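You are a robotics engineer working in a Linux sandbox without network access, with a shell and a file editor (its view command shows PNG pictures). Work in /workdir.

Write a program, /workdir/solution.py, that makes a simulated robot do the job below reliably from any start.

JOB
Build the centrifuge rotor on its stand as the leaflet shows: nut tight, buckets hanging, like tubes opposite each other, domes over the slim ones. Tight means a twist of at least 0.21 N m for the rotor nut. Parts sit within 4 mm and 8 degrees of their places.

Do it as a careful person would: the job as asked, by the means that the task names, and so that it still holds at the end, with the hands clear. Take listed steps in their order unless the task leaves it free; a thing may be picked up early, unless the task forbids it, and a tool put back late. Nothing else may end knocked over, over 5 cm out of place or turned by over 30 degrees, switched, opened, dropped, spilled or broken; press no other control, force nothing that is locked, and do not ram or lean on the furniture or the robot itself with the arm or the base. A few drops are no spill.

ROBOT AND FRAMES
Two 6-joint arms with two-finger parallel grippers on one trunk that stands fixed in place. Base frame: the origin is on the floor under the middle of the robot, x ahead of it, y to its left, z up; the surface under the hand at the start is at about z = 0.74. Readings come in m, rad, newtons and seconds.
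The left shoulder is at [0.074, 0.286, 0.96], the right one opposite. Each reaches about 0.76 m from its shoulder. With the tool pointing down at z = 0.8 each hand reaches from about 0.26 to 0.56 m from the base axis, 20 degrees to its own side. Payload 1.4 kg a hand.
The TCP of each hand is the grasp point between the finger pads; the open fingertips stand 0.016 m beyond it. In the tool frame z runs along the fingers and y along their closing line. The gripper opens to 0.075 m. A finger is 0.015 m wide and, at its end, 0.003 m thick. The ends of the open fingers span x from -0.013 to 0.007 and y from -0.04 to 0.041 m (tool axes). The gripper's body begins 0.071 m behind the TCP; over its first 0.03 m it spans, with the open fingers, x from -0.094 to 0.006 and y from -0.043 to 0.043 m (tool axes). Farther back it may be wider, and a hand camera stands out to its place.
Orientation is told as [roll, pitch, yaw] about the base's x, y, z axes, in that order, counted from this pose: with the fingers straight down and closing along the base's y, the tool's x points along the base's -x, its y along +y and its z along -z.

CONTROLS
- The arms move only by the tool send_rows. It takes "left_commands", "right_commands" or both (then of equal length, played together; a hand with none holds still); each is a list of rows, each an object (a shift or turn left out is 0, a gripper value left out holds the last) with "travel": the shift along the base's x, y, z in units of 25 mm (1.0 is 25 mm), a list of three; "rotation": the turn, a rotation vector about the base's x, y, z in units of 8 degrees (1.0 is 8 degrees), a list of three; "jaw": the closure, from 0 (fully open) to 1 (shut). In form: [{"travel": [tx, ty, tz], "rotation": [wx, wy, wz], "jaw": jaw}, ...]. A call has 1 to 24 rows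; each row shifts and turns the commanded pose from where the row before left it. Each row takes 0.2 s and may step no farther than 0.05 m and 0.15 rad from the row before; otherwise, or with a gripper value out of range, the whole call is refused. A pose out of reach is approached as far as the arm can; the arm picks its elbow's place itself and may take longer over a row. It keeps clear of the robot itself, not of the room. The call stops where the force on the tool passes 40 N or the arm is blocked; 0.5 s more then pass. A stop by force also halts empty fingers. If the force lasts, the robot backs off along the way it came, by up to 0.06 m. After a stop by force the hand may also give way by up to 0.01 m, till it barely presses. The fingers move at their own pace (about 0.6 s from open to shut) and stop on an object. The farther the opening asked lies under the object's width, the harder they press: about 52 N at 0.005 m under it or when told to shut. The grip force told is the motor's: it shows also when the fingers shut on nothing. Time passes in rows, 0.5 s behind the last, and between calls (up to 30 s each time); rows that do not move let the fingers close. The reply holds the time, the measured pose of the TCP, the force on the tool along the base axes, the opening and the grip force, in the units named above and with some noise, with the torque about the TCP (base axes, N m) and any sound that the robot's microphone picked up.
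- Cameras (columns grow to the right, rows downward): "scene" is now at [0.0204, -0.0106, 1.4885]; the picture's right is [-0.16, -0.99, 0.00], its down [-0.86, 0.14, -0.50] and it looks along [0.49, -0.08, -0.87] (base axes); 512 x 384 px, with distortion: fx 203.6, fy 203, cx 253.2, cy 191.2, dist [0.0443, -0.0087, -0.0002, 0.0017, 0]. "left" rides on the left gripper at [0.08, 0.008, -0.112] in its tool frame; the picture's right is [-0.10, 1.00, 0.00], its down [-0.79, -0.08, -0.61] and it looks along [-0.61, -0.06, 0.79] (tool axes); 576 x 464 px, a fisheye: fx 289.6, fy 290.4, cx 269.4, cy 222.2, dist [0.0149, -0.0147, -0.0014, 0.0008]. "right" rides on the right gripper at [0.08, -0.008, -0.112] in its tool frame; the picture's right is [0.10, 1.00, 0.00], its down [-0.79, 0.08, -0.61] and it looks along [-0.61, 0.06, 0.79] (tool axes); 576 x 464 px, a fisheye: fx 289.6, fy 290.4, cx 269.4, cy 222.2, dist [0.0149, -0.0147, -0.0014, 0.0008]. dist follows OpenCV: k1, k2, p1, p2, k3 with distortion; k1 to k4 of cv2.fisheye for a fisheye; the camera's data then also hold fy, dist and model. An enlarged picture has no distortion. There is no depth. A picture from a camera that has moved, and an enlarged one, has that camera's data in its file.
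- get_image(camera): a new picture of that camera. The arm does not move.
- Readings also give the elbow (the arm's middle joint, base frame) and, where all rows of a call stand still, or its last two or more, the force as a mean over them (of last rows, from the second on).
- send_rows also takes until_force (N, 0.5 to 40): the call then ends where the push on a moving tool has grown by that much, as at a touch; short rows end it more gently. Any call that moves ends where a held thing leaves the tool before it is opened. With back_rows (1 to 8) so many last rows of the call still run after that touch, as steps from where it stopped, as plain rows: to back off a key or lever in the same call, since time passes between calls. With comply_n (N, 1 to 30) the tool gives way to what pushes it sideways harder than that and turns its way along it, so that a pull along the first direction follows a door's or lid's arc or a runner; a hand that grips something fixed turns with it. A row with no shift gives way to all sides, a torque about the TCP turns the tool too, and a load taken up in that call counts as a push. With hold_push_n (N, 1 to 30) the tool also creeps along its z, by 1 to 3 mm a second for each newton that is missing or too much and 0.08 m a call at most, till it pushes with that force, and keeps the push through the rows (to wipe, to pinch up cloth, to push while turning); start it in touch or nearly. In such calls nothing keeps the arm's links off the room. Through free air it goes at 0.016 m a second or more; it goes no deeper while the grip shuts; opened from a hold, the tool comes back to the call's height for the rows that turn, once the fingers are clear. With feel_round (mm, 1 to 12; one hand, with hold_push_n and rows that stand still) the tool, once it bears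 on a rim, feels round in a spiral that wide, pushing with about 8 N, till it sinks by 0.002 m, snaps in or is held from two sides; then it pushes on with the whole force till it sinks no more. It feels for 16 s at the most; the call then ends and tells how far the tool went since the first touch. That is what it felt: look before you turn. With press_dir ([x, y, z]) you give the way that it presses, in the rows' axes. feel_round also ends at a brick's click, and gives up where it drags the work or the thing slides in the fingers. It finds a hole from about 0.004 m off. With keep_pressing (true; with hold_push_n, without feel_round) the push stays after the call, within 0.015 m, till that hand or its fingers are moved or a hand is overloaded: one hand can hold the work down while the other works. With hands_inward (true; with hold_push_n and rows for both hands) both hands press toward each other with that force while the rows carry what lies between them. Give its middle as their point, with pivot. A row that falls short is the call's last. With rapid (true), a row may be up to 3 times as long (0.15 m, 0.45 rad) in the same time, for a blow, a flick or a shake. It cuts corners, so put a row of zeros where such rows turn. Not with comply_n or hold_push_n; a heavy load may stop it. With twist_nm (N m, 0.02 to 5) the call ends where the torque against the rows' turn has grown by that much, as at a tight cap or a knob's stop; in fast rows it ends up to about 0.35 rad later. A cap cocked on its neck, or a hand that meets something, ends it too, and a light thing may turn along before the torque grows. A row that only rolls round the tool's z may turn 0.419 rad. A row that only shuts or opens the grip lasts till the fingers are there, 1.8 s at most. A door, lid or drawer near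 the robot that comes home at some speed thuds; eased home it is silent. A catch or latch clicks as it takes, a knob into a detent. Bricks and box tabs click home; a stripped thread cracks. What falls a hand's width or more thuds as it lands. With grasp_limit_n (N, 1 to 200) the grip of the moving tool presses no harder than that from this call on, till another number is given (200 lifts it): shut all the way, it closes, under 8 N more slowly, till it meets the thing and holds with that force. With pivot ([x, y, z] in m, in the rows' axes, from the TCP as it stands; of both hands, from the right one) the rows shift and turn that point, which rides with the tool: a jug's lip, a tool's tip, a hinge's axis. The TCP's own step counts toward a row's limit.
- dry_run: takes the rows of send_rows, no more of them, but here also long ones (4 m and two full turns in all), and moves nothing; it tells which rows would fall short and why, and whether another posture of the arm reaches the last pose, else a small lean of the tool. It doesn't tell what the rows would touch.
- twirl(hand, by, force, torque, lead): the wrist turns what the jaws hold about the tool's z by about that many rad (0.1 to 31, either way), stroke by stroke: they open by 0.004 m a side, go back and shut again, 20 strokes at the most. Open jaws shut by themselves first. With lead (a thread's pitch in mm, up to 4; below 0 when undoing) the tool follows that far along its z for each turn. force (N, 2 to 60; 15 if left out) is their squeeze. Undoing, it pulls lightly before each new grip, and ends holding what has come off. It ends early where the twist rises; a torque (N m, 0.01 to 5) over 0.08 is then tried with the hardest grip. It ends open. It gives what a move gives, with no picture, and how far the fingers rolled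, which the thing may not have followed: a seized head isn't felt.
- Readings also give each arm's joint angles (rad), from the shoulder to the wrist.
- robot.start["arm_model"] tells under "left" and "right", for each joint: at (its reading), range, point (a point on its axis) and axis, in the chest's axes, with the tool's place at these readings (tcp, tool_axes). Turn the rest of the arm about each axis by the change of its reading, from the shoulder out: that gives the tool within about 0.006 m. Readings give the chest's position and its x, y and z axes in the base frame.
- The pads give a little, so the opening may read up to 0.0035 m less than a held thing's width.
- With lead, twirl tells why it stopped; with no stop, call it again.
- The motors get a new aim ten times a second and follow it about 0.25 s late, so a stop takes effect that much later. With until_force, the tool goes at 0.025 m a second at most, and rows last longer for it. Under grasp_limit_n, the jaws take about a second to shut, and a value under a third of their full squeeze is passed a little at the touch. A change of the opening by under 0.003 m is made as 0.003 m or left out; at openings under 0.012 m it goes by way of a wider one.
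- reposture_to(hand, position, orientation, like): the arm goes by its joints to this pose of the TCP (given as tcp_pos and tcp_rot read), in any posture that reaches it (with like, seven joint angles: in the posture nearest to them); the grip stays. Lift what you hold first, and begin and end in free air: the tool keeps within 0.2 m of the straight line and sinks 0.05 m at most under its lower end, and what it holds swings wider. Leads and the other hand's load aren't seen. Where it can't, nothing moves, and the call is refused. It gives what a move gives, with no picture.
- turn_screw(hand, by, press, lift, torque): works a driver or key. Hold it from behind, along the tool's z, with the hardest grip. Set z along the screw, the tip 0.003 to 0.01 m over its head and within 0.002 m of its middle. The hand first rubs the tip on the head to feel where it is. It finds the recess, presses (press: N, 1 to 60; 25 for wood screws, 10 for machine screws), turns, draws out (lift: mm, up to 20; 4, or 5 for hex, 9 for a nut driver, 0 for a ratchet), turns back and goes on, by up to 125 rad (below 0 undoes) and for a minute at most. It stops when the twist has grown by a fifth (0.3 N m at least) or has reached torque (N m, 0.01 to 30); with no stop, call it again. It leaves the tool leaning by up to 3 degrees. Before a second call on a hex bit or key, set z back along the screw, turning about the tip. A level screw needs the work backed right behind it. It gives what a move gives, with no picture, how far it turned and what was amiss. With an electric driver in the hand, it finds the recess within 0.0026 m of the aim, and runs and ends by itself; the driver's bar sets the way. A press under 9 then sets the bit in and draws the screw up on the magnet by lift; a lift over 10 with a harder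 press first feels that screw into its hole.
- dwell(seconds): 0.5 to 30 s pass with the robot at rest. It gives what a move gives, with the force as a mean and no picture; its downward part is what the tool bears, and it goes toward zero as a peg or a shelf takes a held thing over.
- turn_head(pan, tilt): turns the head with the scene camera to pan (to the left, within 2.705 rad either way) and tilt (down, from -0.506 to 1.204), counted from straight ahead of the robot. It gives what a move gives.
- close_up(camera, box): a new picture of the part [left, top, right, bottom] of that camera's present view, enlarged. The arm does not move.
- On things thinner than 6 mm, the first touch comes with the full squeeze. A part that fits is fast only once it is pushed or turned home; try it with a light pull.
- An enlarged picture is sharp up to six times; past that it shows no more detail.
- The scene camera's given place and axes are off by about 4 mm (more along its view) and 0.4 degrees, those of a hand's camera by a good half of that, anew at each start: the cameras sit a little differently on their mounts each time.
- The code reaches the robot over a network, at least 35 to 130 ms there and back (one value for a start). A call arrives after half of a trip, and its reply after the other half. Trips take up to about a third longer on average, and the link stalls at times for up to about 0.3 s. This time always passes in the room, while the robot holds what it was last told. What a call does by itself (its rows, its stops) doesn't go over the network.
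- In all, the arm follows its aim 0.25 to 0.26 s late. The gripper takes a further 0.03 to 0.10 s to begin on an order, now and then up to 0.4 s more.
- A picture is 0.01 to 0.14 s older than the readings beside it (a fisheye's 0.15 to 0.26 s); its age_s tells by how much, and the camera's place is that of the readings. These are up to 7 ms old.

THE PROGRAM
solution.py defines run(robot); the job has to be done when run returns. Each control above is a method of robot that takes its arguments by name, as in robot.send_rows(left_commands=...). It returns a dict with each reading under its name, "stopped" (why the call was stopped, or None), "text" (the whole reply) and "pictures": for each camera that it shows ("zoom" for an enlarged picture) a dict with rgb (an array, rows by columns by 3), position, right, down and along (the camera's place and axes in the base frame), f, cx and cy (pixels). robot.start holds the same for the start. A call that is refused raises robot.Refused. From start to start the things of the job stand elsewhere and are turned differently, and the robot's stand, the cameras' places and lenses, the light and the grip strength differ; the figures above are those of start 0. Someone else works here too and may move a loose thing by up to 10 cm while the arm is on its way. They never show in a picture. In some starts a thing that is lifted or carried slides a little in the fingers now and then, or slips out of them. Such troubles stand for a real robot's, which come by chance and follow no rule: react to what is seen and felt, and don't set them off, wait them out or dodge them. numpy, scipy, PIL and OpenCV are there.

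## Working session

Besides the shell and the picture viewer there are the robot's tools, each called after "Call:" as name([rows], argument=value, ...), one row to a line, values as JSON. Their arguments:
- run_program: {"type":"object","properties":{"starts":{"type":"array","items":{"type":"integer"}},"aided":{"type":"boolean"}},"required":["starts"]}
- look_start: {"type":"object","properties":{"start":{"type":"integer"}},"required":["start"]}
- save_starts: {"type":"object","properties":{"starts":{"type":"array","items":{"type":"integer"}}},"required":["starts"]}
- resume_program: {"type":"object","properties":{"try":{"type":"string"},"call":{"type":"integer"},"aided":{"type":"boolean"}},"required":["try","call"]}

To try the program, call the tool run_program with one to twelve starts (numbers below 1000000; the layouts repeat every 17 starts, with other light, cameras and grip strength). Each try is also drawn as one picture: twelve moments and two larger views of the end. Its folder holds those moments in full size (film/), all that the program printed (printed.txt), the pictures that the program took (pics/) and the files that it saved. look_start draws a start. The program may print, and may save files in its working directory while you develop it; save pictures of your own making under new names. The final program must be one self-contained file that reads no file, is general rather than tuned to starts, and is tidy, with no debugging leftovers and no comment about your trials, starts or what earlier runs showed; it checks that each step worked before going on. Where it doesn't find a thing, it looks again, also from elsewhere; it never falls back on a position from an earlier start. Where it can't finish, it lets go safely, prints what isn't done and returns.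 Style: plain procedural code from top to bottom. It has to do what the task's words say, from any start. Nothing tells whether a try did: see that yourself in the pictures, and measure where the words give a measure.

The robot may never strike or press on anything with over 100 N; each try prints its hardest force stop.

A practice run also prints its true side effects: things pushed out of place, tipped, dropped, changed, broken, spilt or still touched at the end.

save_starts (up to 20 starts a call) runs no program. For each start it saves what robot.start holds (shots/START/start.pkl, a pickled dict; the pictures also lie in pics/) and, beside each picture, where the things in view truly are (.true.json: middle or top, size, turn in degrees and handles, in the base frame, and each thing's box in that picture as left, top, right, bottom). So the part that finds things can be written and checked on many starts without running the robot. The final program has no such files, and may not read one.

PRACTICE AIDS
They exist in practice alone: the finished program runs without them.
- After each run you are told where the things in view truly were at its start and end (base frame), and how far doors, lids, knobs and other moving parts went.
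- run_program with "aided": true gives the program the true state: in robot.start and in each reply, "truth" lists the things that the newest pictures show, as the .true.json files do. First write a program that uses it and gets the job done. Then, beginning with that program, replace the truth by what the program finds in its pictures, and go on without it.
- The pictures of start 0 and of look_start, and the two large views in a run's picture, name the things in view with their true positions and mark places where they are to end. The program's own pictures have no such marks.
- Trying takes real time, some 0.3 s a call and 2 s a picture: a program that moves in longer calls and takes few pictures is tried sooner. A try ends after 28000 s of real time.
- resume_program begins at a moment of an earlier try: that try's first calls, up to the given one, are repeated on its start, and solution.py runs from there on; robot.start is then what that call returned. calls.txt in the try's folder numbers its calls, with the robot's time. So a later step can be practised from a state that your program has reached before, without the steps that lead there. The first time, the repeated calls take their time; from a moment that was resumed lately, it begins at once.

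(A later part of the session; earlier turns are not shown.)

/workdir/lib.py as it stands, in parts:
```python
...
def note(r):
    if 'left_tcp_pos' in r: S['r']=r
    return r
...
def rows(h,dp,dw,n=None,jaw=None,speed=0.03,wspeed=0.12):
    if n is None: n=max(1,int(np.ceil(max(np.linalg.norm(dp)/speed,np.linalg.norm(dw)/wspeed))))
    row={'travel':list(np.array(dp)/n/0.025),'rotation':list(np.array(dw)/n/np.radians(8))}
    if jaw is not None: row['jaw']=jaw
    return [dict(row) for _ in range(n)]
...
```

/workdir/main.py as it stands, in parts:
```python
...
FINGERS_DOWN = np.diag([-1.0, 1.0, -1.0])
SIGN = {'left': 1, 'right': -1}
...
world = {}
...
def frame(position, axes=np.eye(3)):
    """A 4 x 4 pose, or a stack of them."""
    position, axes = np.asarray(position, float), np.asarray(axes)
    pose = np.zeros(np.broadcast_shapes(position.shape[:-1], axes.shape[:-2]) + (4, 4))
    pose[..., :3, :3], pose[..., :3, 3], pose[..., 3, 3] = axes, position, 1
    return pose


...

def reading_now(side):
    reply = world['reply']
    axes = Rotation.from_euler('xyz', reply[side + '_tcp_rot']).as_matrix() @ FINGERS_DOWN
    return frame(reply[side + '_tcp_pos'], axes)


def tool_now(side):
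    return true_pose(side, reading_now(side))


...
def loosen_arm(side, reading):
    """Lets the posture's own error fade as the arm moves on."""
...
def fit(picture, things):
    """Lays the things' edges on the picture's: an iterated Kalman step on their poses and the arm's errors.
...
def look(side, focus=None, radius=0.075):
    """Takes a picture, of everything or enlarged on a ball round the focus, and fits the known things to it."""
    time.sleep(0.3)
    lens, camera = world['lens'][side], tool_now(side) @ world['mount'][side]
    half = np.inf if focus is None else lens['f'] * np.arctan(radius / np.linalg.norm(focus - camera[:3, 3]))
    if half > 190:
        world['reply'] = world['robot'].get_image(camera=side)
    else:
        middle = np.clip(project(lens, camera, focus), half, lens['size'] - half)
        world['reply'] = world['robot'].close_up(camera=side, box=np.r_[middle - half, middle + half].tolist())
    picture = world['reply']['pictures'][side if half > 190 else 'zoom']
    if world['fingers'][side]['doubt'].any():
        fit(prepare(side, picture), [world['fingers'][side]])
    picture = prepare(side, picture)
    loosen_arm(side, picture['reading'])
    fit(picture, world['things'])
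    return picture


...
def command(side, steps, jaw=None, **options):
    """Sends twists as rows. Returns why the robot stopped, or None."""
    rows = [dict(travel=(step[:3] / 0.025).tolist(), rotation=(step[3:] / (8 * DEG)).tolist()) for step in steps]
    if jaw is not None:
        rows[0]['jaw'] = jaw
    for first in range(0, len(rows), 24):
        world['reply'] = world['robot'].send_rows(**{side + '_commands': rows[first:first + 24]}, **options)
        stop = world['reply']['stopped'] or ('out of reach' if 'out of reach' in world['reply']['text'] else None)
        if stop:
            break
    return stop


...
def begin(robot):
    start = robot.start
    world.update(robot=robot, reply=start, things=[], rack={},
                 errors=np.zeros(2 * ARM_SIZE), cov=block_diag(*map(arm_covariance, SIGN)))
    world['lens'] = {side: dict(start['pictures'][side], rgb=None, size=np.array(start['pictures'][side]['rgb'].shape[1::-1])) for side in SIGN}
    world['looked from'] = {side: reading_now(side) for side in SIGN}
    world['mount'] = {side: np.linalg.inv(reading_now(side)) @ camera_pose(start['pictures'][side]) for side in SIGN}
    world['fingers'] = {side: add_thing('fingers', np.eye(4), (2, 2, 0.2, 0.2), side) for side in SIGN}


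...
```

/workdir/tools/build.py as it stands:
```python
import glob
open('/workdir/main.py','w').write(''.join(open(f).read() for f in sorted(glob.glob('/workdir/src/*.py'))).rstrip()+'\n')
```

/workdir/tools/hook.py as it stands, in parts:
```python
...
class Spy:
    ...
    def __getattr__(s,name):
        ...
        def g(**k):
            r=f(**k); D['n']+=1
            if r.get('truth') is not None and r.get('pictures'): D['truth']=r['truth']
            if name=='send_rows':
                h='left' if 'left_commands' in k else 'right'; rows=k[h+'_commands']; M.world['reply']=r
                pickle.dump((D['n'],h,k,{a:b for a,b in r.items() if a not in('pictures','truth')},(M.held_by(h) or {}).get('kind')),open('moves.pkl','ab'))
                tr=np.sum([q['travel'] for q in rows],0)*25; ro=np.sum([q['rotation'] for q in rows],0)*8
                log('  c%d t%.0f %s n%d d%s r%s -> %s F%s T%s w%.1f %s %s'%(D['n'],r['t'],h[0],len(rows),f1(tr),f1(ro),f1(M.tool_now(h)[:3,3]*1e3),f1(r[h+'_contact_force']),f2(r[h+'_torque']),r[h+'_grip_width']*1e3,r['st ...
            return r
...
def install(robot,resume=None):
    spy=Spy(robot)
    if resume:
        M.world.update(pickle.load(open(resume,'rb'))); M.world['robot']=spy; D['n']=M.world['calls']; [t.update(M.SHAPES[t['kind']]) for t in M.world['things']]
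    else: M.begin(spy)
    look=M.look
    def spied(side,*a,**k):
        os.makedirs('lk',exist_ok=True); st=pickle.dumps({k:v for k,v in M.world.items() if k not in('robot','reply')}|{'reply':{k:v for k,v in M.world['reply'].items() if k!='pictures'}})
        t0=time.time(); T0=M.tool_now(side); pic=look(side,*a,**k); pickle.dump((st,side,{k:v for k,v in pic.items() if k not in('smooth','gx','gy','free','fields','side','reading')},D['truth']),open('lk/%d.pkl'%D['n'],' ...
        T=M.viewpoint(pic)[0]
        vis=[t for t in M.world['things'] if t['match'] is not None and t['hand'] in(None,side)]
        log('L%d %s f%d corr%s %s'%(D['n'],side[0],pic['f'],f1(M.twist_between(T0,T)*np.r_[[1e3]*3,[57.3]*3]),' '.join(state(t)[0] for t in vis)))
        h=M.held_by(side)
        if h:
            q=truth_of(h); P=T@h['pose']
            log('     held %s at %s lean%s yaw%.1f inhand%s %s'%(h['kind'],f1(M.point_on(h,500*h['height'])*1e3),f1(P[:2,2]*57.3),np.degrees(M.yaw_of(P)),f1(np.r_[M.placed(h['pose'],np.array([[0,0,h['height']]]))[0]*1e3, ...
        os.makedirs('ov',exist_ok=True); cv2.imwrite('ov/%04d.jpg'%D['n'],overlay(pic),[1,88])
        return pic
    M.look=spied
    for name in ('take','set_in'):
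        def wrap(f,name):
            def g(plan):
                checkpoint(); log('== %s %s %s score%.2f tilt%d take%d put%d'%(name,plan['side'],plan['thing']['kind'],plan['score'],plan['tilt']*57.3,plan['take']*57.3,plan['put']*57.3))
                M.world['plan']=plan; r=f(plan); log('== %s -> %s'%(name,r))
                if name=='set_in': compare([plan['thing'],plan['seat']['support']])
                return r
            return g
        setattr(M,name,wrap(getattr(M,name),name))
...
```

View /workdir/view/a.png

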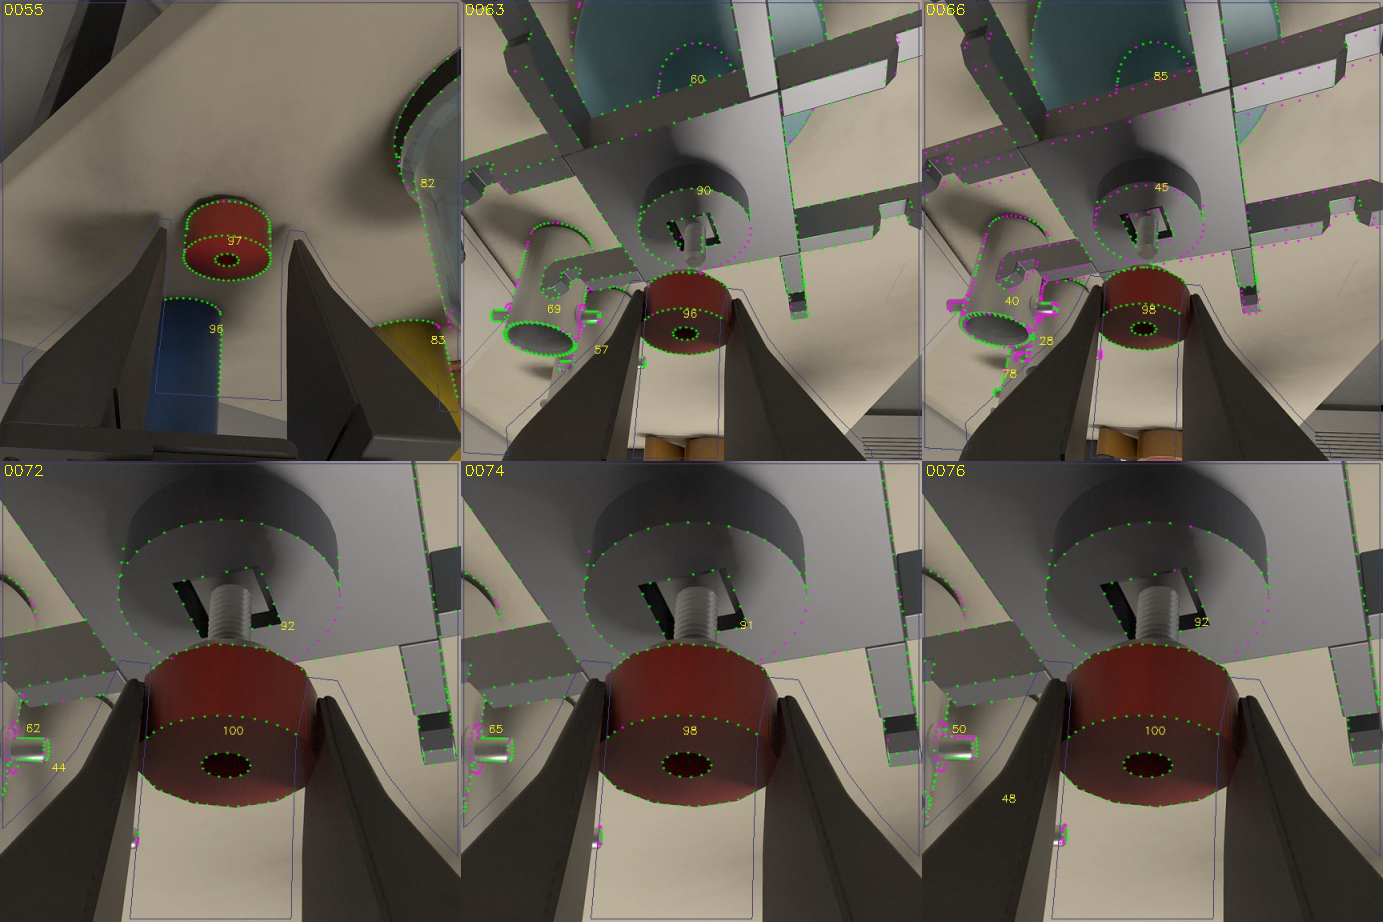

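```bash
cd /workdir && python - <<'E'
p='src/c_vision.py'; s=open(p).read()
s=s.replace("        world['reply'] = world['robot'].get_image(camera=side)\n","        picture = world['robot'].get_image(camera=side)['pictures'][side]\n")
s=s.replace("        world['reply'] = world['robot'].close_up(camera=side, box=np.r_[middle - half, middle + half].tolist())\n    picture = world['reply']['pictures'][side if half > 190 else 'zoom']\n","        picture = world['robot'].close_up(camera=side, box=np.r_[middle - half, middle + half].tolist())['pictures']['zoom']\n")
s=s.replace("    loosen_arm(side, picture['reading'])\n    fit(picture, world['things'])","    world['reading'][side] = picture['reading']\n    loosen_arm(side, picture['reading'])\n    fit(picture, world['things'])")
open(p,'w').write(s)
p='src/a_base.py'; s=open(p).read()
a=s.index('def reading_now'); b=s.index('def tool_now')
s=s[:a]+'''def note(reply):
    world['reply'] = reply
    world['reading'] = {side: frame(reply[side + '_tcp_pos'], Rotation.from_euler('xyz', reply[side + '_tcp_rot']).as_matrix() @ FINGERS_DOWN)
                        for side in SIGN}


'''+s[b:]
open(p,'w').write(s)
import re,glob
for p in glob.glob('src/*.py'):
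    s=open(p).read(); s=s.replace("reading_now(side)","world['reading'][side]")
    s=s.replace("world['reply'] = world['robot'].send_rows(**{side + '_commands': rows[first:first + 24]}, **options)","note(world['robot'].send_rows(**{side + '_commands': rows[first:first + 24]}, **options))")
    s=s.replace("    world.update(robot=robot, reply=start, things=[]","    note(start)\n    world.update(robot=robot, things=[]")
    open(p,'w').write(s)
p='tools/hook.py'; s=open(p).read()
s=s.replace("M.world['reply']=r\n","M.note(r)\n").replace("D['n']=M.world['calls'];","D['n']=M.world['calls']; M.note(robot.start if 'left_tcp_pos' in robot.start else M.world['reply']);")
open(p,'w').write(s)
E
python tools/build.py; grep -n "reading_now" main.py tools/hook.py tools/dev.py
```

```text
(no output)
```

Call:
resume_program(try="runs/014_start0", call=76, aided=true)

```text
start 0: the program ran to its end; ended at 114 s after 23 calls; force stops 0; side effects: none; picture: runs/016_start0/film.png
truly, at the start (base frame, m): rotor stand middle [0.485, -0.025, 0.804], turned -75.0 degrees; rotor yoke middle [0.391, 0.235, 0.755], turned -115.0 degrees; rotor bucket middle [0.66, 0.364, 0.784], turned -120.0 degrees; blue tube adapter middle [0.452, -0.164, 0.787], turned -77.0 degrees; wide spin tube middle [0.57, -0.194, 0.803], turned -90.0 degrees; rotor bucket middle [0.628, 0.271, 0.784], turned -71.0 degrees; yellow tube adapter middle [0.457, -0.355, 0.787], turned -83.0 degrees; slim spin tube middle [0.57, -0.252, 0.803], turned -90.0 degrees; aerosol dome middle [0.344, -0.126, 0.77], turned -54.0 degrees; rotor bucket middle [0.575, 0.184, 0.784], turned -85.0 degrees; blue tube adapter middle [0.359, -0.448, 0.787], turned -124.0 degrees; wide spin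 tube middle [0.569, -0.31, 0.803], turned -90.0 degrees; rotor bucket middle [0.598, 0.105, 0.784], turned -92.0 degrees; yellow tube adapter middle [0.424, -0.282, 0.787], turned -92.0 degrees; slim spin tube middle [0.569, -0.368, 0.803], turned -90.0 degrees; aerosol dome middle [0.308, -0.282, 0.77], turned -98.0 degrees
truly, at the end (base frame, m): rotor stand middle [0.485, -0.025, 0.804], turned -75.0 degrees; rotor yoke middle [0.486, -0.026, 0.84], turned -165.0 degrees; rotor bucket middle [0.66, 0.364, 0.784], turned -120.0 degrees; blue tube adapter middle [0.452, -0.164, 0.787], turned -77.0 degrees; wide spin tube middle [0.57, -0.194, 0.803], turned -90.0 degrees; rotor bucket middle [0.628, 0.271, 0.784], turned -71.0 degrees; yellow tube adapter middle [0.457, -0.355, 0.787], turned -83.0 degrees; slim spin tube middle [0.57, -0.252, 0.803], turned -90.0 degrees; aerosol dome middle [0.344, -0.126, 0.77], turned -54.0 degrees; rotor bucket middle [0.575, 0.184, 0.784], turned -85.0 degrees; blue tube adapter middle [0.359, -0.448, 0.787], turned -124.0 degrees; wide spin tube middle [0.569, -0.31, 0.803], turned -90.0 degrees; rotor bucket middle [0.598, 0.105, 0.784], turned -92.0 degrees; yellow tube adapter middle [0.424, -0.282, 0.787], turned -92.0 degrees; slim spin tube middle [0.569, -0.368, 0.803], turned -90.0 degrees; aerosol dome middle [0.308, -0.282, 0.77], turned -98.0 degrees
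```

```bash
cd /workdir && cut -c1-170 runs/016_start0/log.txt | sed 's/(\[0.485, -0.025, 0.804\], -75.0, 0, \[0.74, 0.869\])//; s/inhand\(.*\]\) (.*/inhand\1/'
```

```text
  c77 t89 r n4 d[-0.9 -1.4 7.4] r[-0.4 0.5 0.3] -> [491.1 -30.7 889.8] F[-1.5 0.2 0.8] T[-0.01 -0.03 -0.02] w30.3  
  c78 t90 r n4 d[-0.8 -0.9 7.1] r[-0.2 -0.1 0.1] -> [487.1 -33.5 891.5] F[-2.2 -1.3 -0.3] T[-0.03 0.02 -0.02] w30.3  
L79 r f522 corr[-0.6 1.5 -0.3 -0.2 0.1 0.0] st2:73 nu9:96 yo14:93 bu15:62 bu18:73
     held nut at [483.1 -27.8 880.9] lean[1.2 0.8] yaw124.7 inhand[-3.0 4.0 2.2 23.7 -0.3] None
   TRUTH  yoke est [487.1 -27.6 856.4]
  c80 t92 r n4 d[3.8 0.1 4.0] r[0.8 -1.2 -0.2] -> [491.4 -34.1 891.0] F[1.6 1.4 -0.4] T[0.00 0.00 0.00] w30.3  
  c81 t94 r n4 d[-1.1 2.3 4.1] r[0.2 -0.3 -0.0] -> [490.7 -32.9 895.4] F[0.8 0.9 -1.0] T[0.00 0.05 0.03] w30.3  
L82 r f520 corr[0.2 0.5 -0.4 -0.2 0.0 -0.0] st2:63 nu9:98 yo14:92 bu15:56 bu18:70
     held nut at [487.7 -28.1 884.7] lean[-0.2 0.3] yaw124.6 inhand[-3.1 4.0 2.2 23.6 -0.2] None
   TRUTH  yoke est [486.9 -27.4 856.4]
  c83 t96 r n4 d[-0.8 0.6 -1.9] r[0.3 0.2 -0.1] -> [490.9 -33.3 894.8] F[0.1 -0.2 -0.3] T[-0.04 0.01 0.01] w30.3  
  c84 t97 r n4 d[-0.8 1.4 -1.6] r[0.0 -0.0 0.3] -> [490.6 -32.2 892.9] F[1.3 0.7 0.0] T[-0.03 0.01 0.00] w30.3  
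L85 r f518 corr[-0.0 0.9 0.0 -0.2 0.0 -0.1] st2:62 nu9:96 yo14:93 bu15:57 bu18:69
     held nut at [487.3 -27.0 882.6] lean[-0.0 0.2] yaw124.3 inhand[-3.1 4.0 2.3 23.6 -0.3] None
   TRUTH  yoke est [487.0 -27.3 856.4]
  c86 t99 r n4 d[-0.3 -0.4 -1.8] r[0.2 0.0 0.1] -> [490.6 -32.9 890.6] F[0.9 0.6 -0.6] T[-0.05 -0.01 0.00] w30.3  
L87 r f807 corr[-0.7 1.5 0.2 -0.2 -0.0 0.0] nu9:100 yo14:93 bu15:50 bu18:61
     held nut at [486.6 -27.0 880.6] lean[0.1 -0.0] yaw124.3 inhand[-3.1 4.0 2.2 23.6 -0.3] None
   TRUTH  yoke est [487.0 -27.4 856.3]
  c88 t101 r n5 d[0.4 -0.4 -2.8] r[-0.0 -0.1 0.1] -> [490.6 -33.0 888.5] F[0.3 0.0 -0.1] T[-0.01 -0.01 -0.02] w30.3  
L89 r f806 corr[-0.7 1.4 0.3 -0.2 0.1 0.1] nu9:98 yo14:92 bu15:50 bu18:64
     held nut at [486.6 -27.2 878.5] lean[0.0 -0.0] yaw124.3 inhand[-3.1 4.0 2.3 23.6 -0.2] None
   TRUTH  yoke est [487.1 -27.4 856.2]
  c90 t103 r n5 d[0.5 -0.2 -2.8] r[-0.0 -0.0 0.1] -> [490.2 -32.6 884.9] F[0.2 0.5 0.5] T[-0.02 0.00 0.00] w30.3  
L91 r f806 corr[-0.5 0.9 0.2 -0.2 0.0 -0.0] nu9:98 yo14:94 bu15:50 bu18:60
     held nut at [486.5 -27.2 874.8] lean[-0.1 0.0] yaw124.5 inhand[-3.1 4.0 2.3 23.6 -0.2] None
   TRUTH  yoke est [487.1 -27.3 856.2]
  c92 t106 r n9 d[-1.7 2.3 0.5] r[0.9 0.2 -35.0] -> [485.9 -33.0 883.2] F[-0.9 -0.6 -0.4] T[0.00 -0.14 0.00] w30.3  
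L93 r f807 corr[0.6 0.5 0.1 -0.2 0.1 0.1] nu9:96 yo14:91 bu15:48 bu18:74
     held nut at [486.3 -27.0 873.0] lean[-0.3 -0.2] yaw90.5 inhand[-3.1 4.0 2.2 23.4 -0.2] None
   TRUTH  yoke est [486.8 -27.1 856.2]
  c94 t109 r n9 d[-0.5 3.2 0.3] r[0.9 0.2 -35.0] -> [482.9 -31.1 883.1] F[2.1 1.3 -1.2] T[-0.03 0.00 0.05] w30.3  
L95 r f806 corr[0.5 -0.2 0.1 -0.1 0.1 -0.0] nu9:96 yo14:91 bu18:56
     held nut at [486.3 -26.7 872.9] lean[-0.2 -0.1] yaw55.6 inhand[-3.0 4.0 2.2 23.1 -0.5] None
   TRUTH  yoke est [486.7 -26.8 856.3]
  c96 t112 r n9 d[1.3 3.3 -0.2] r[0.9 0.2 -34.9] -> [481.5 -28.8 882.1] F[-0.8 -1.6 -1.9] T[0.15 0.00 0.03] w30.3  
L97 r f807 corr[-0.3 -0.0 1.0 -0.1 -0.1 -0.0] nu9:92 yo14:94
     held nut at [486.2 -26.6 872.8] lean[-0.4 -0.0] yaw20.2 inhand[-2.9 4.0 2.1 23.1 -0.7] None
   TRUTH  yoke est [486.7 -26.8 856.3]
  c98 t113 r n1 d[0.0 0.0 0.0] r[0.0 0.0 0.0] -> [481.8 -29.4 882.7] F[-2.0 -2.7 0.0] T[0.06 0.03 -0.01] w40.5  
L99 r f806 corr[0.1 -0.3 1.2 -0.1 -0.1 0.0] nu9:86 yo14:90
   TRUTH  yoke est [487.1 -27.1 856.3]
```

```bash
cd /workdir; ls; wc -l src/*.py tools/*.py; cat solution.py
```

```text
__pycache__
lib.py
main.py
pics
runs
shots
solution.py
src
start0
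tools
view
   152 src/a_base.py
   141 src/b_shapes.py
   435 src/c_vision.py
   138 src/d_motion.py
    65 src/e_plan.py
   206 src/f_steps.py
    46 src/z_run.py
     2 tools/build.py
    41 tools/dev.py
    19 tools/e1.py
    11 tools/f1.py
    16 tools/g1.py
    22 tools/g2.py
    21 tools/g3.py
   168 tools/geo.py
    64 tools/hook.py
    25 tools/kin.py
    10 tools/layouts.py
    13 tools/mont.py
    12 tools/r1.py
    22 tools/t_arm.py
    47 tools/t_cal.py
    27 tools/t_col.py
     9 tools/t_dbg.py
    29 tools/t_det.py
    13 tools/t_finger.py
    30 tools/t_fric.py
    26 tools/t_plan.py
    17 tools/t_track.py
    17 tools/t_turn.py
    36 tools/t_turn2.py
  1880 total
import sys; sys.path.insert(0,'/workdir/tools')
from hook import *
from main import *
def tn():
    q=[t for t in D['truth'] if t['name'] in('rotor nut','rotor stand')]
    log('   TRUTH '+' '.join(str((t['centre'],t['yaw'],t['tilt'],t['foot_top_z'])) for t in q)+' yoke est '+f1(point_on(of_kind('yoke')[0],30)*1e3))
def run(robot):
    install(robot,'/workdir/runs/014_start0/ck/76.pkl')
    yoke,=of_kind('yoke'); nut,=of_kind('nut'); side='right'; plan=world['plan']
    plan['seat']=seat('nut',yoke,30,[0,0,0])
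    for t in world['things'][2:]: doubt(t,(1,.5,.2,0))
    for h in (22,19,17):
        settle(side,carry_pose(plan,h),tries=2); look_at_joint(plan); tn()
    for h in (15,12,10):
        follow(side,[carry_pose(plan,h)],0.002); M.look(side,point_on(nut,5),0.05); tn()
    checkpoint()
    for k in range(3):
        T=tool_now(side); c=point_on(nut,9)
        follow(side,[frame(c,turned(-a))@frame(-c)@T for a in np.linspace(0,35*DEG,7)[1:]]); doubt(nut,(.5,.5,1,0)); M.look(side,point_on(nut,5),0.05); tn()
    open_to(side,0.04); set_pose(nut,tool_now(side)@nut['pose'],(2,2,2,0)); M.look(side,point_on(nut,5),0.05); tn()
    checkpoint()
```

```bash
cd /workdir; cat src/a_base.py src/b_shapes.py
```

```text
"""Builds the swing-out rotor on its stand, guided by the two hand cameras."""
import time

import cv2
import numpy as np
from scipy.linalg import block_diag
from scipy.spatial.transform import Rotation

MM = 0.001
DEG = np.pi / 180
TABLE = 0.74
UP = np.array([0.0, 0.0, 1.0])
FINGERS_DOWN = np.diag([-1.0, 1.0, -1.0])
SIGN = {'left': 1, 'right': -1}
OVERHEAD = 0.022  # room kept over things on the way
MATCH = 0.45  # share of a thing's edges that a picture must show for the thing to count as seen

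# The robot, its last readings, the things it knows of and their joint covariance.
world = {}


# ---------------------------------------------------------------- poses

def rotation(vector):
    return Rotation.from_rotvec(vector).as_matrix()


def frame(position, axes=np.eye(3)):
    """A 4 x 4 pose, or a stack of them."""
    position, axes = np.asarray(position, float), np.asarray(axes)
    pose = np.zeros(np.broadcast_shapes(position.shape[:-1], axes.shape[:-2]) + (4, 4))
    pose[..., :3, :3], pose[..., :3, 3], pose[..., 3, 3] = axes, position, 1
    return pose


def turned(angle):
    return rotation(np.multiply.outer(angle, UP))


def tool_axes(tilt, heading):
    """Fingers leaning from straight down toward the heading, closing on a level line."""
    return turned(heading) @ rotation(np.multiply.outer(tilt, [0, -1, 0])) @ FINGERS_DOWN


def nudged(pose, twist):
    """The pose shifted by twist[:3] and turned about its own origin by twist[3:]."""
    return frame(pose[:3, 3] + twist[:3], rotation(twist[3:]) @ pose[:3, :3])


def twist_between(start, goal):
    turn = Rotation.from_matrix(goal[:3, :3] @ start[:3, :3].T).as_rotvec()
    return np.r_[goal[:3, 3] - start[:3, 3], turn]


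def raised(pose, height):
    return frame(pose[..., :3, 3] + height * UP, pose[..., :3, :3])


def placed(pose, points):
    return points @ np.swapaxes(pose[..., :3, :3], -1, -2) + pose[..., None, :3, 3]


def yaw_of(pose):
    return np.arctan2(pose[1, 0] - pose[0, 1], pose[0, 0] + pose[1, 1])


def unit(vectors):
    return vectors / np.maximum(np.linalg.norm(vectors, axis=-1, keepdims=True), 1e-12)


def wrapped(angle, period=2 * np.pi):
    return (angle + period / 2) % period - period / 2


# ---------------------------------------------------------------- the arms

def posture(side, pose):
    """Points and axes of the six joints at a tool pose, and the room left to the arm's limits (about rad)."""
    upper, fore = 0.264, 0.2523
    base = np.array([0.06, 0.3 * SIGN[side], 0.96])
    along = pose[..., :3, 2]
    wrist = pose[..., :3, 3] - 0.044 * pose[..., :3, 0] - 0.1663 * along
    out = unit((wrist - base) * [1, 1, 0])
    across = np.cross(UP, out)
    sideways = (along * across).sum(-1)
    drop = unit(along - sideways[..., None] * across)
    shoulder, knuckle = base + 0.02 * out, wrist - 0.074 * drop
    far, high = ((knuckle - shoulder) * out).sum(-1), (knuckle - shoulder)[..., 2]
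    span = np.hypot(far, high)
    bend = np.arccos(np.clip((span ** 2 - upper ** 2 - fore ** 2) / (2 * upper * fore), -1, 1))
    lean = np.arctan2(far, high) - np.arctan2(fore * np.sin(bend), upper + fore * np.cos(bend))
    elbow = shoulder + upper * (np.sin(lean)[..., None] * out + np.cos(lean)[..., None] * UP)
    pitch = np.arctan2((drop * out).sum(-1), drop[..., 2]) % (2 * np.pi) - lean - bend - 0.2402
    swing = np.cross(across, drop)
    roll = np.arccos(np.clip((swing * pose[..., :3, 0]).sum(-1), -1, 1))
    camera = pose[..., :3, 3] + 0.087 * pose[..., :3, 0] - 0.121 * along
    off_trunk = np.maximum(camera[..., 0] - 0.177, camera[..., 2] - 0.878)
    room = np.min([8 * (0.51 - span), 15 * off_trunk, 2.9 - bend, 1.53 + lean, 1.53 - abs(pitch),
                   1.5 - np.arcsin(np.minimum(abs(sideways), 1)), 2.05 - roll], axis=0)
    return [base, shoulder, elbow, knuckle, wrist, wrist], [UP, across, across, across, swing, along], room


# Spread of what parts the true tool from its readings: joint offsets, sag under gravity, shift and
# turn of the arm's base, of the tool, and a rest that belongs to the present posture alone.
ARM_SPREAD = np.r_[np.array([1, 1, 1, 3, 1.5, 2]) * DEG, [0.025] * 3,
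                   np.repeat([20 * MM, 0.4 * DEG, 3 * MM, 0.5 * DEG, 1.0 * MM, 0.15 * DEG], 3)]
ARM_SIZE = len(ARM_SPREAD)
ARM_SLOT = {'left': slice(0, ARM_SIZE), 'right': slice(ARM_SIZE, 2 * ARM_SIZE)}


def error_basis(side, reading):
    """How each of an arm's error terms moves the tool at this reading (6 x ARM_SIZE)."""
    points, axes, _ = posture(side, reading)
    turns = np.array([np.r_[np.cross(axis, reading[:3, 3] - point), axis]
                      for point, axis in zip(points + points[:1] * 3, axes + list(np.eye(3)))]).T
    sag = -turns[:, 1:4] * turns[2, 1:4]
    return np.hstack([turns[:, :6], sag, np.eye(6, 3), turns[:, 6:], np.kron(np.eye(2), reading[:3, :3]), np.eye(6)])


def arm_covariance(side):
    """Before any picture: the error terms may be large, but together they shift the tool by little."""
    cov = np.diag(ARM_SPREAD ** 2)
    shift = error_basis(side, frame([0.38, 0.2 * SIGN[side], 0.92], tool_axes(0.3, 0)))[:3]
    return cov - cov @ shift.T @ np.linalg.solve(shift @ cov @ shift.T + (7 * MM) ** 2 * np.eye(3), shift @ cov)


def true_pose(side, reading):
    return nudged(reading, error_basis(side, reading) @ world['errors'][ARM_SLOT[side]])


def reading_for(side, pose):
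    """The reading at which the tool truly has this pose."""
    reading = pose
    for _ in range(4):
        reading = nudged(reading, twist_between(true_pose(side, reading), pose))
    return reading


def note(reply):
    world['reply'] = reply
    world['reading'] = {side: frame(reply[side + '_tcp_pos'], Rotation.from_euler('xyz', reply[side + '_tcp_rot']).as_matrix() @ FINGERS_DOWN)
                        for side in SIGN}


def tool_now(side):
    return true_pose(side, world['reading'][side])


def opening(side):
    return world['reply'][side + '_grip_width']


# ---------------------------------------------------------------- shapes of the parts (mm, from the foot's middle)

def line(start, end, gap=3.5):
    """Points on a straight edge, each followed by its direction."""
    start, end = np.array(start, float), np.array(end, float)
    count = max(2, round(np.linalg.norm(end - start) / gap))
    share = 0.06 + 0.88 * (np.arange(count) + 0.5) / count
    return np.c_[(start + share[:, None] * (end - start)) * MM, np.tile(unit(end - start), (count, 1))]


def ring(radius, height, gap=3.5):
    angle = np.linspace(0, 2 * np.pi, max(12, round(2 * np.pi * radius / gap)), endpoint=False)
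    x, y = np.cos(angle), np.sin(angle)
    return np.c_[radius * MM * x, radius * MM * y, height * MM + 0 * x, -y, x, 0 * x]


def outline(eye, radius, foot, top, gap=3.5):
    """The two sides of an upright cylinder as the eye sees them."""
    sides = [np.zeros((0, 6))]
    for sign in (1, -1) if np.hypot(*eye[:2]) > 1.3 * radius * MM else ():
        angle = np.arctan2(eye[1], eye[0]) + sign * np.arccos(radius * MM / np.hypot(*eye[:2]))
        rim = radius * np.array([np.cos(angle), np.sin(angle), 0])
        sides.append(line(rim + foot * UP, rim + top * UP, gap))
    return np.vstack(sides)


def moved(pose, edges):
    return np.c_[placed(pose, edges[:, :3]), edges[:, 3:] @ pose[:3, :3].T]


def copies(edges, matrices):
    return np.vstack([moved(frame([0, 0, 0], matrix), np.vstack(edges)) for matrix in matrices])


def patch(toward, sideways, heights):
    """Points (toward the camera, sideways, up) where a part is tried for its colour."""
    return np.array([[x, y, z] for x in toward for y in sideways for z in heights]) * MM


def shape(radius, height, edges, walls, boxes=(), keys=(), period=0, marks=(), clear=None, pins=()):
    """walls: upright cylinders (radius, foot, top). boxes: pairs of opposite corners. pins: poses of trunnion pins.

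    keys are the edges that tell the part's turn, which repeats with the period.
    marks pair a colour with points that have it; the clear points do not have the first of these colours.
    """
    return dict(radius=radius * MM, height=height * MM, edges=np.vstack(edges), walls=np.reshape(walls, (-1, 3)) * MM,
                boxes=np.sort(np.reshape(boxes, (-1, 2, 3)), axis=1) * MM, keys=np.reshape(keys, (-1, 6)),
                period=period, marks=marks, clear=clear, pins=pins)


QUARTERS = [turned(k * np.pi / 2) for k in range(4)]
EIGHTHS = QUARTERS + [quarter @ np.diag([1, -1, 1]) for quarter in QUARTERS]


def stand_shape():
    square = [line([8, 8, 85], [8, 8, 109.5], 2), line([8, -8, 109.5], [8, 8, 109.5], 2),
              line([8, -8, 84.8], [8, 8, 84.8], 2), line([6, -6, 112.7], [6, 6, 112.7], 2)]
    return shape(59.5, 129, [ring(59.5, 0.3, 6), ring(59.5, 19.2, 6), ring(17.9, 19.5), ring(17.8, 84.7)],
                 [(59.5, 0, 19.2), (17.9, 19.5, 84.7), (4, 113, 128.5)],
                 [[-8, -8, 85], [8, 8, 109.5], [-6, -6, 109.5], [6, 6, 112.7]], copies(square, QUARTERS), np.pi / 2,
                 [('teal', np.r_[patch([-12, 12], [-52, -40, 40, 52], [20]), patch([35, 50], [-20, 0, 20], [20])])],
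                 np.r_[patch([0], [-70, 70], [10]), patch([70], [0], [0])])


def yoke_shape():
    inner, outer, top = 28.1, 36.65, 17.7
    arm = []
    for y in (inner, outer):
        arm += [line([outer, y, top], [65.8, y, top], 6), line([outer, y, 0], [91.7, y, 0], 6),
                line([69.3, y, 7.8], [80.3, y, 7.8], 5), line([69.3, y, 7.8], [69.3, y, 14]), line([80.3, y, 7.8], [80.3, y, 14]),
                line([84, y, top], [91.7, y, top]), line([91.7, y, 0], [91.7, y, top], 6)]
    arm += [line([x, inner, z], [x, outer, z]) for x, z in ((91.7, top), (91.7, 0), (84, top), (65.8, top))]
    arm += [line([outer, 0, z], [outer, inner, z], 6) for z in (0, top)] + [line([8.3, 0, 29.8], [8.3, 8.3, 29.8])]
    blocks = np.array([[[start, inner, 0], [end, outer, z]] for start, end, z in
                       ((outer, 66, top), (66, 69.3, 14), (69.3, 80.3, 7.8), (80.3, 84, 14), (84, 91.7, top))])
    boxes = np.vstack([[[[-outer, -outer, 0], [outer, outer, top]]]] + [blocks @ matrix.T for matrix in EIGHTHS])
    return shape(99, 30, [ring(20.9, 29.8)], [(20.9, top, 29.8)], boxes, copies(arm, EIGHTHS), np.pi / 2,
                 [('slate', np.r_[ring(34, 18, 12), ring(18, 30, 9)][:, :3])], ring(115, 0, 40)[:, :3])


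def bucket_shape():
    pins = [frame([0, 0, 68 * MM], rotation([turn, 0, 0])) for turn in (-np.pi / 2, np.pi / 2)]
    keys = np.vstack([moved(pin, np.r_[ring(4, 39, 1.5), ring(9, 26.7, 2.5)]) for pin in pins])
    return shape(24.9, 87.8, [ring(24.9, 87.8), ring(23, 87.8), ring(24.4, 0.7)], [(24.9, 1, 87.8)],
                 [[-3, -38, 65], [3, 38, 71]], keys, np.pi,
                 [('shade', ring(16, 88, 8)[:, :3]), ('grey', patch([22], [-14, 0, 14], [10, 30, 50]))],
                 ring(30, 88, 14)[:, :3], pins)


def adapter_shape(bore, colour):
    marks = np.r_[patch([15], [-15, 0, 15], [6, 30, 55, 80]), ring(19, 95, 15)[:, :3]]
    return shape(21.2, 94.7, [ring(21.25, 94.7), ring(bore, 94.7), ring(20.2, 0.5)], [(21.2, 3, 94.7)], marks=[(colour, marks)],
                 clear=np.r_[patch([0], [-28, 28], [15, 80]), patch([30], [0], [0]), patch([-30], [0], [95])])


def tube_shape(cap, body, colour):
    return shape(cap, 117.3, [ring(cap, 117.3, 2.5), ring(cap, 106.6, 2.5)], [(cap, 106.6, 117.3), (body, 20, 106.6)],
                 marks=[(colour, np.r_[ring(0.6 * cap, 117), ring(0.6 * cap, 111)][:, :3]),
                        ('orange', patch([22], [-25, -12, 0, 12, 25], [30, 50]))],
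                 clear=np.r_[patch([0], [-cap - 6, cap + 6], [113]), patch([body], [0], [85, 95]), patch([-cap - 8], [0], [120])])


def nut_shape():
    return shape(15.4, 18.9, [ring(15.45, 18.9, 2), ring(15.4, 4.7, 2), ring(4.2, 18.9, 2)], [(15.35, 4.7, 18.9)],
                 marks=[('red', ring(11, 17)[:, :3])], clear=ring(25, 11, 12)[:, :3])


def dome_shape():
    return shape(28.6, 60.2, [ring(28.6, 1.2), ring(28.6, 8.3), ring(25.5, 55.8), ring(21.9, 60.2)], [(28.6, 1, 8.3), (25.5, 8.3, 56)],
                 marks=[('smoke', np.r_[ring(18, 58, 9)[:, :3], patch([18], [-14, 0, 14], [20, 35])])],
                 clear=np.r_[patch([0], [-33, 33], [20, 50]), patch([36], [0], [0]), patch([-34], [0], [58])])


# A finger from the tip back: tool z, tool x of the edge away from the camera, thickness.
FINGER = np.array([[16, -4.5, 2.5], [0, -17, 4.9], [-10, -23, 6.8], [-20, -30, 10], [-30, -36, 14.5],
                   [-40, -43, 18.6], [-50, -53, 23.5]])


def fingers_shape():
    """The outline of the wide-open fingers as their own camera sees it, in the tool frame."""
    inner = [[x, 37.5, z] for z, x, _ in FINGER[:6]]
    outer = [[6, 37.5 + thickness, z] for z, _, thickness in FINGER[:6]]
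    edges = [line(a, b, 2) for path in (inner, outer) for a, b in zip(path, path[1:])]
    return shape(0, 0, [copies(edges, EIGHTHS[::4])], [])


SHAPES = {'fingers': fingers_shape(), 'stand': stand_shape(), 'yoke': yoke_shape(), 'nut': nut_shape(),
          'bucket': bucket_shape(), 'dome': dome_shape(),
          'yellow adapter': adapter_shape(10.25, 'yellow'), 'blue adapter': adapter_shape(16.4, 'blue'),
          'slim tube': tube_shape(10.7, 7.9, 'yellow'), 'wide tube': tube_shape(17.05, 13.85, 'blue')}
COUNTS = {'stand': 1, 'blue adapter': 2, 'yellow adapter': 2, 'yoke': 1, 'dome': 2, 'nut': 1, 'bucket': 4,
          'wide tube': 2, 'slim tube': 2}

# Least and most (brightness, red over green, blue over green), as logarithms against the table's own colour.
COLOURS = {'teal': ((-2, -0.7, 0.08), (0.3, -0.29, 0.29)), 'blue': ((-2.5, -1, 0.26), (0.2, -0.12, 1)),
           'yellow': ((-2, 0.03, -2.5), (0.4, 0.27, -0.38)), 'red': ((-2, 0.45, -0.22), (0.3, 2.5, 0.3)),
           'orange': ((-2, 0.3, -1.2), (0.2, 0.95, -0.24)),
           'slate': ((-1.6, -0.11, 0.055), (-0.15, 0.01, 0.24)), 'smoke': ((-1.2, -0.28, 0.05), (0.1, -0.1, 0.22)),
           'shade': ((-2.5, -0.11, 0.035), (-0.3, 0.03, 0.22)), 'grey': ((-0.9, -0.06, -0.04), (-0.03, 0.03, 0.05))}
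```

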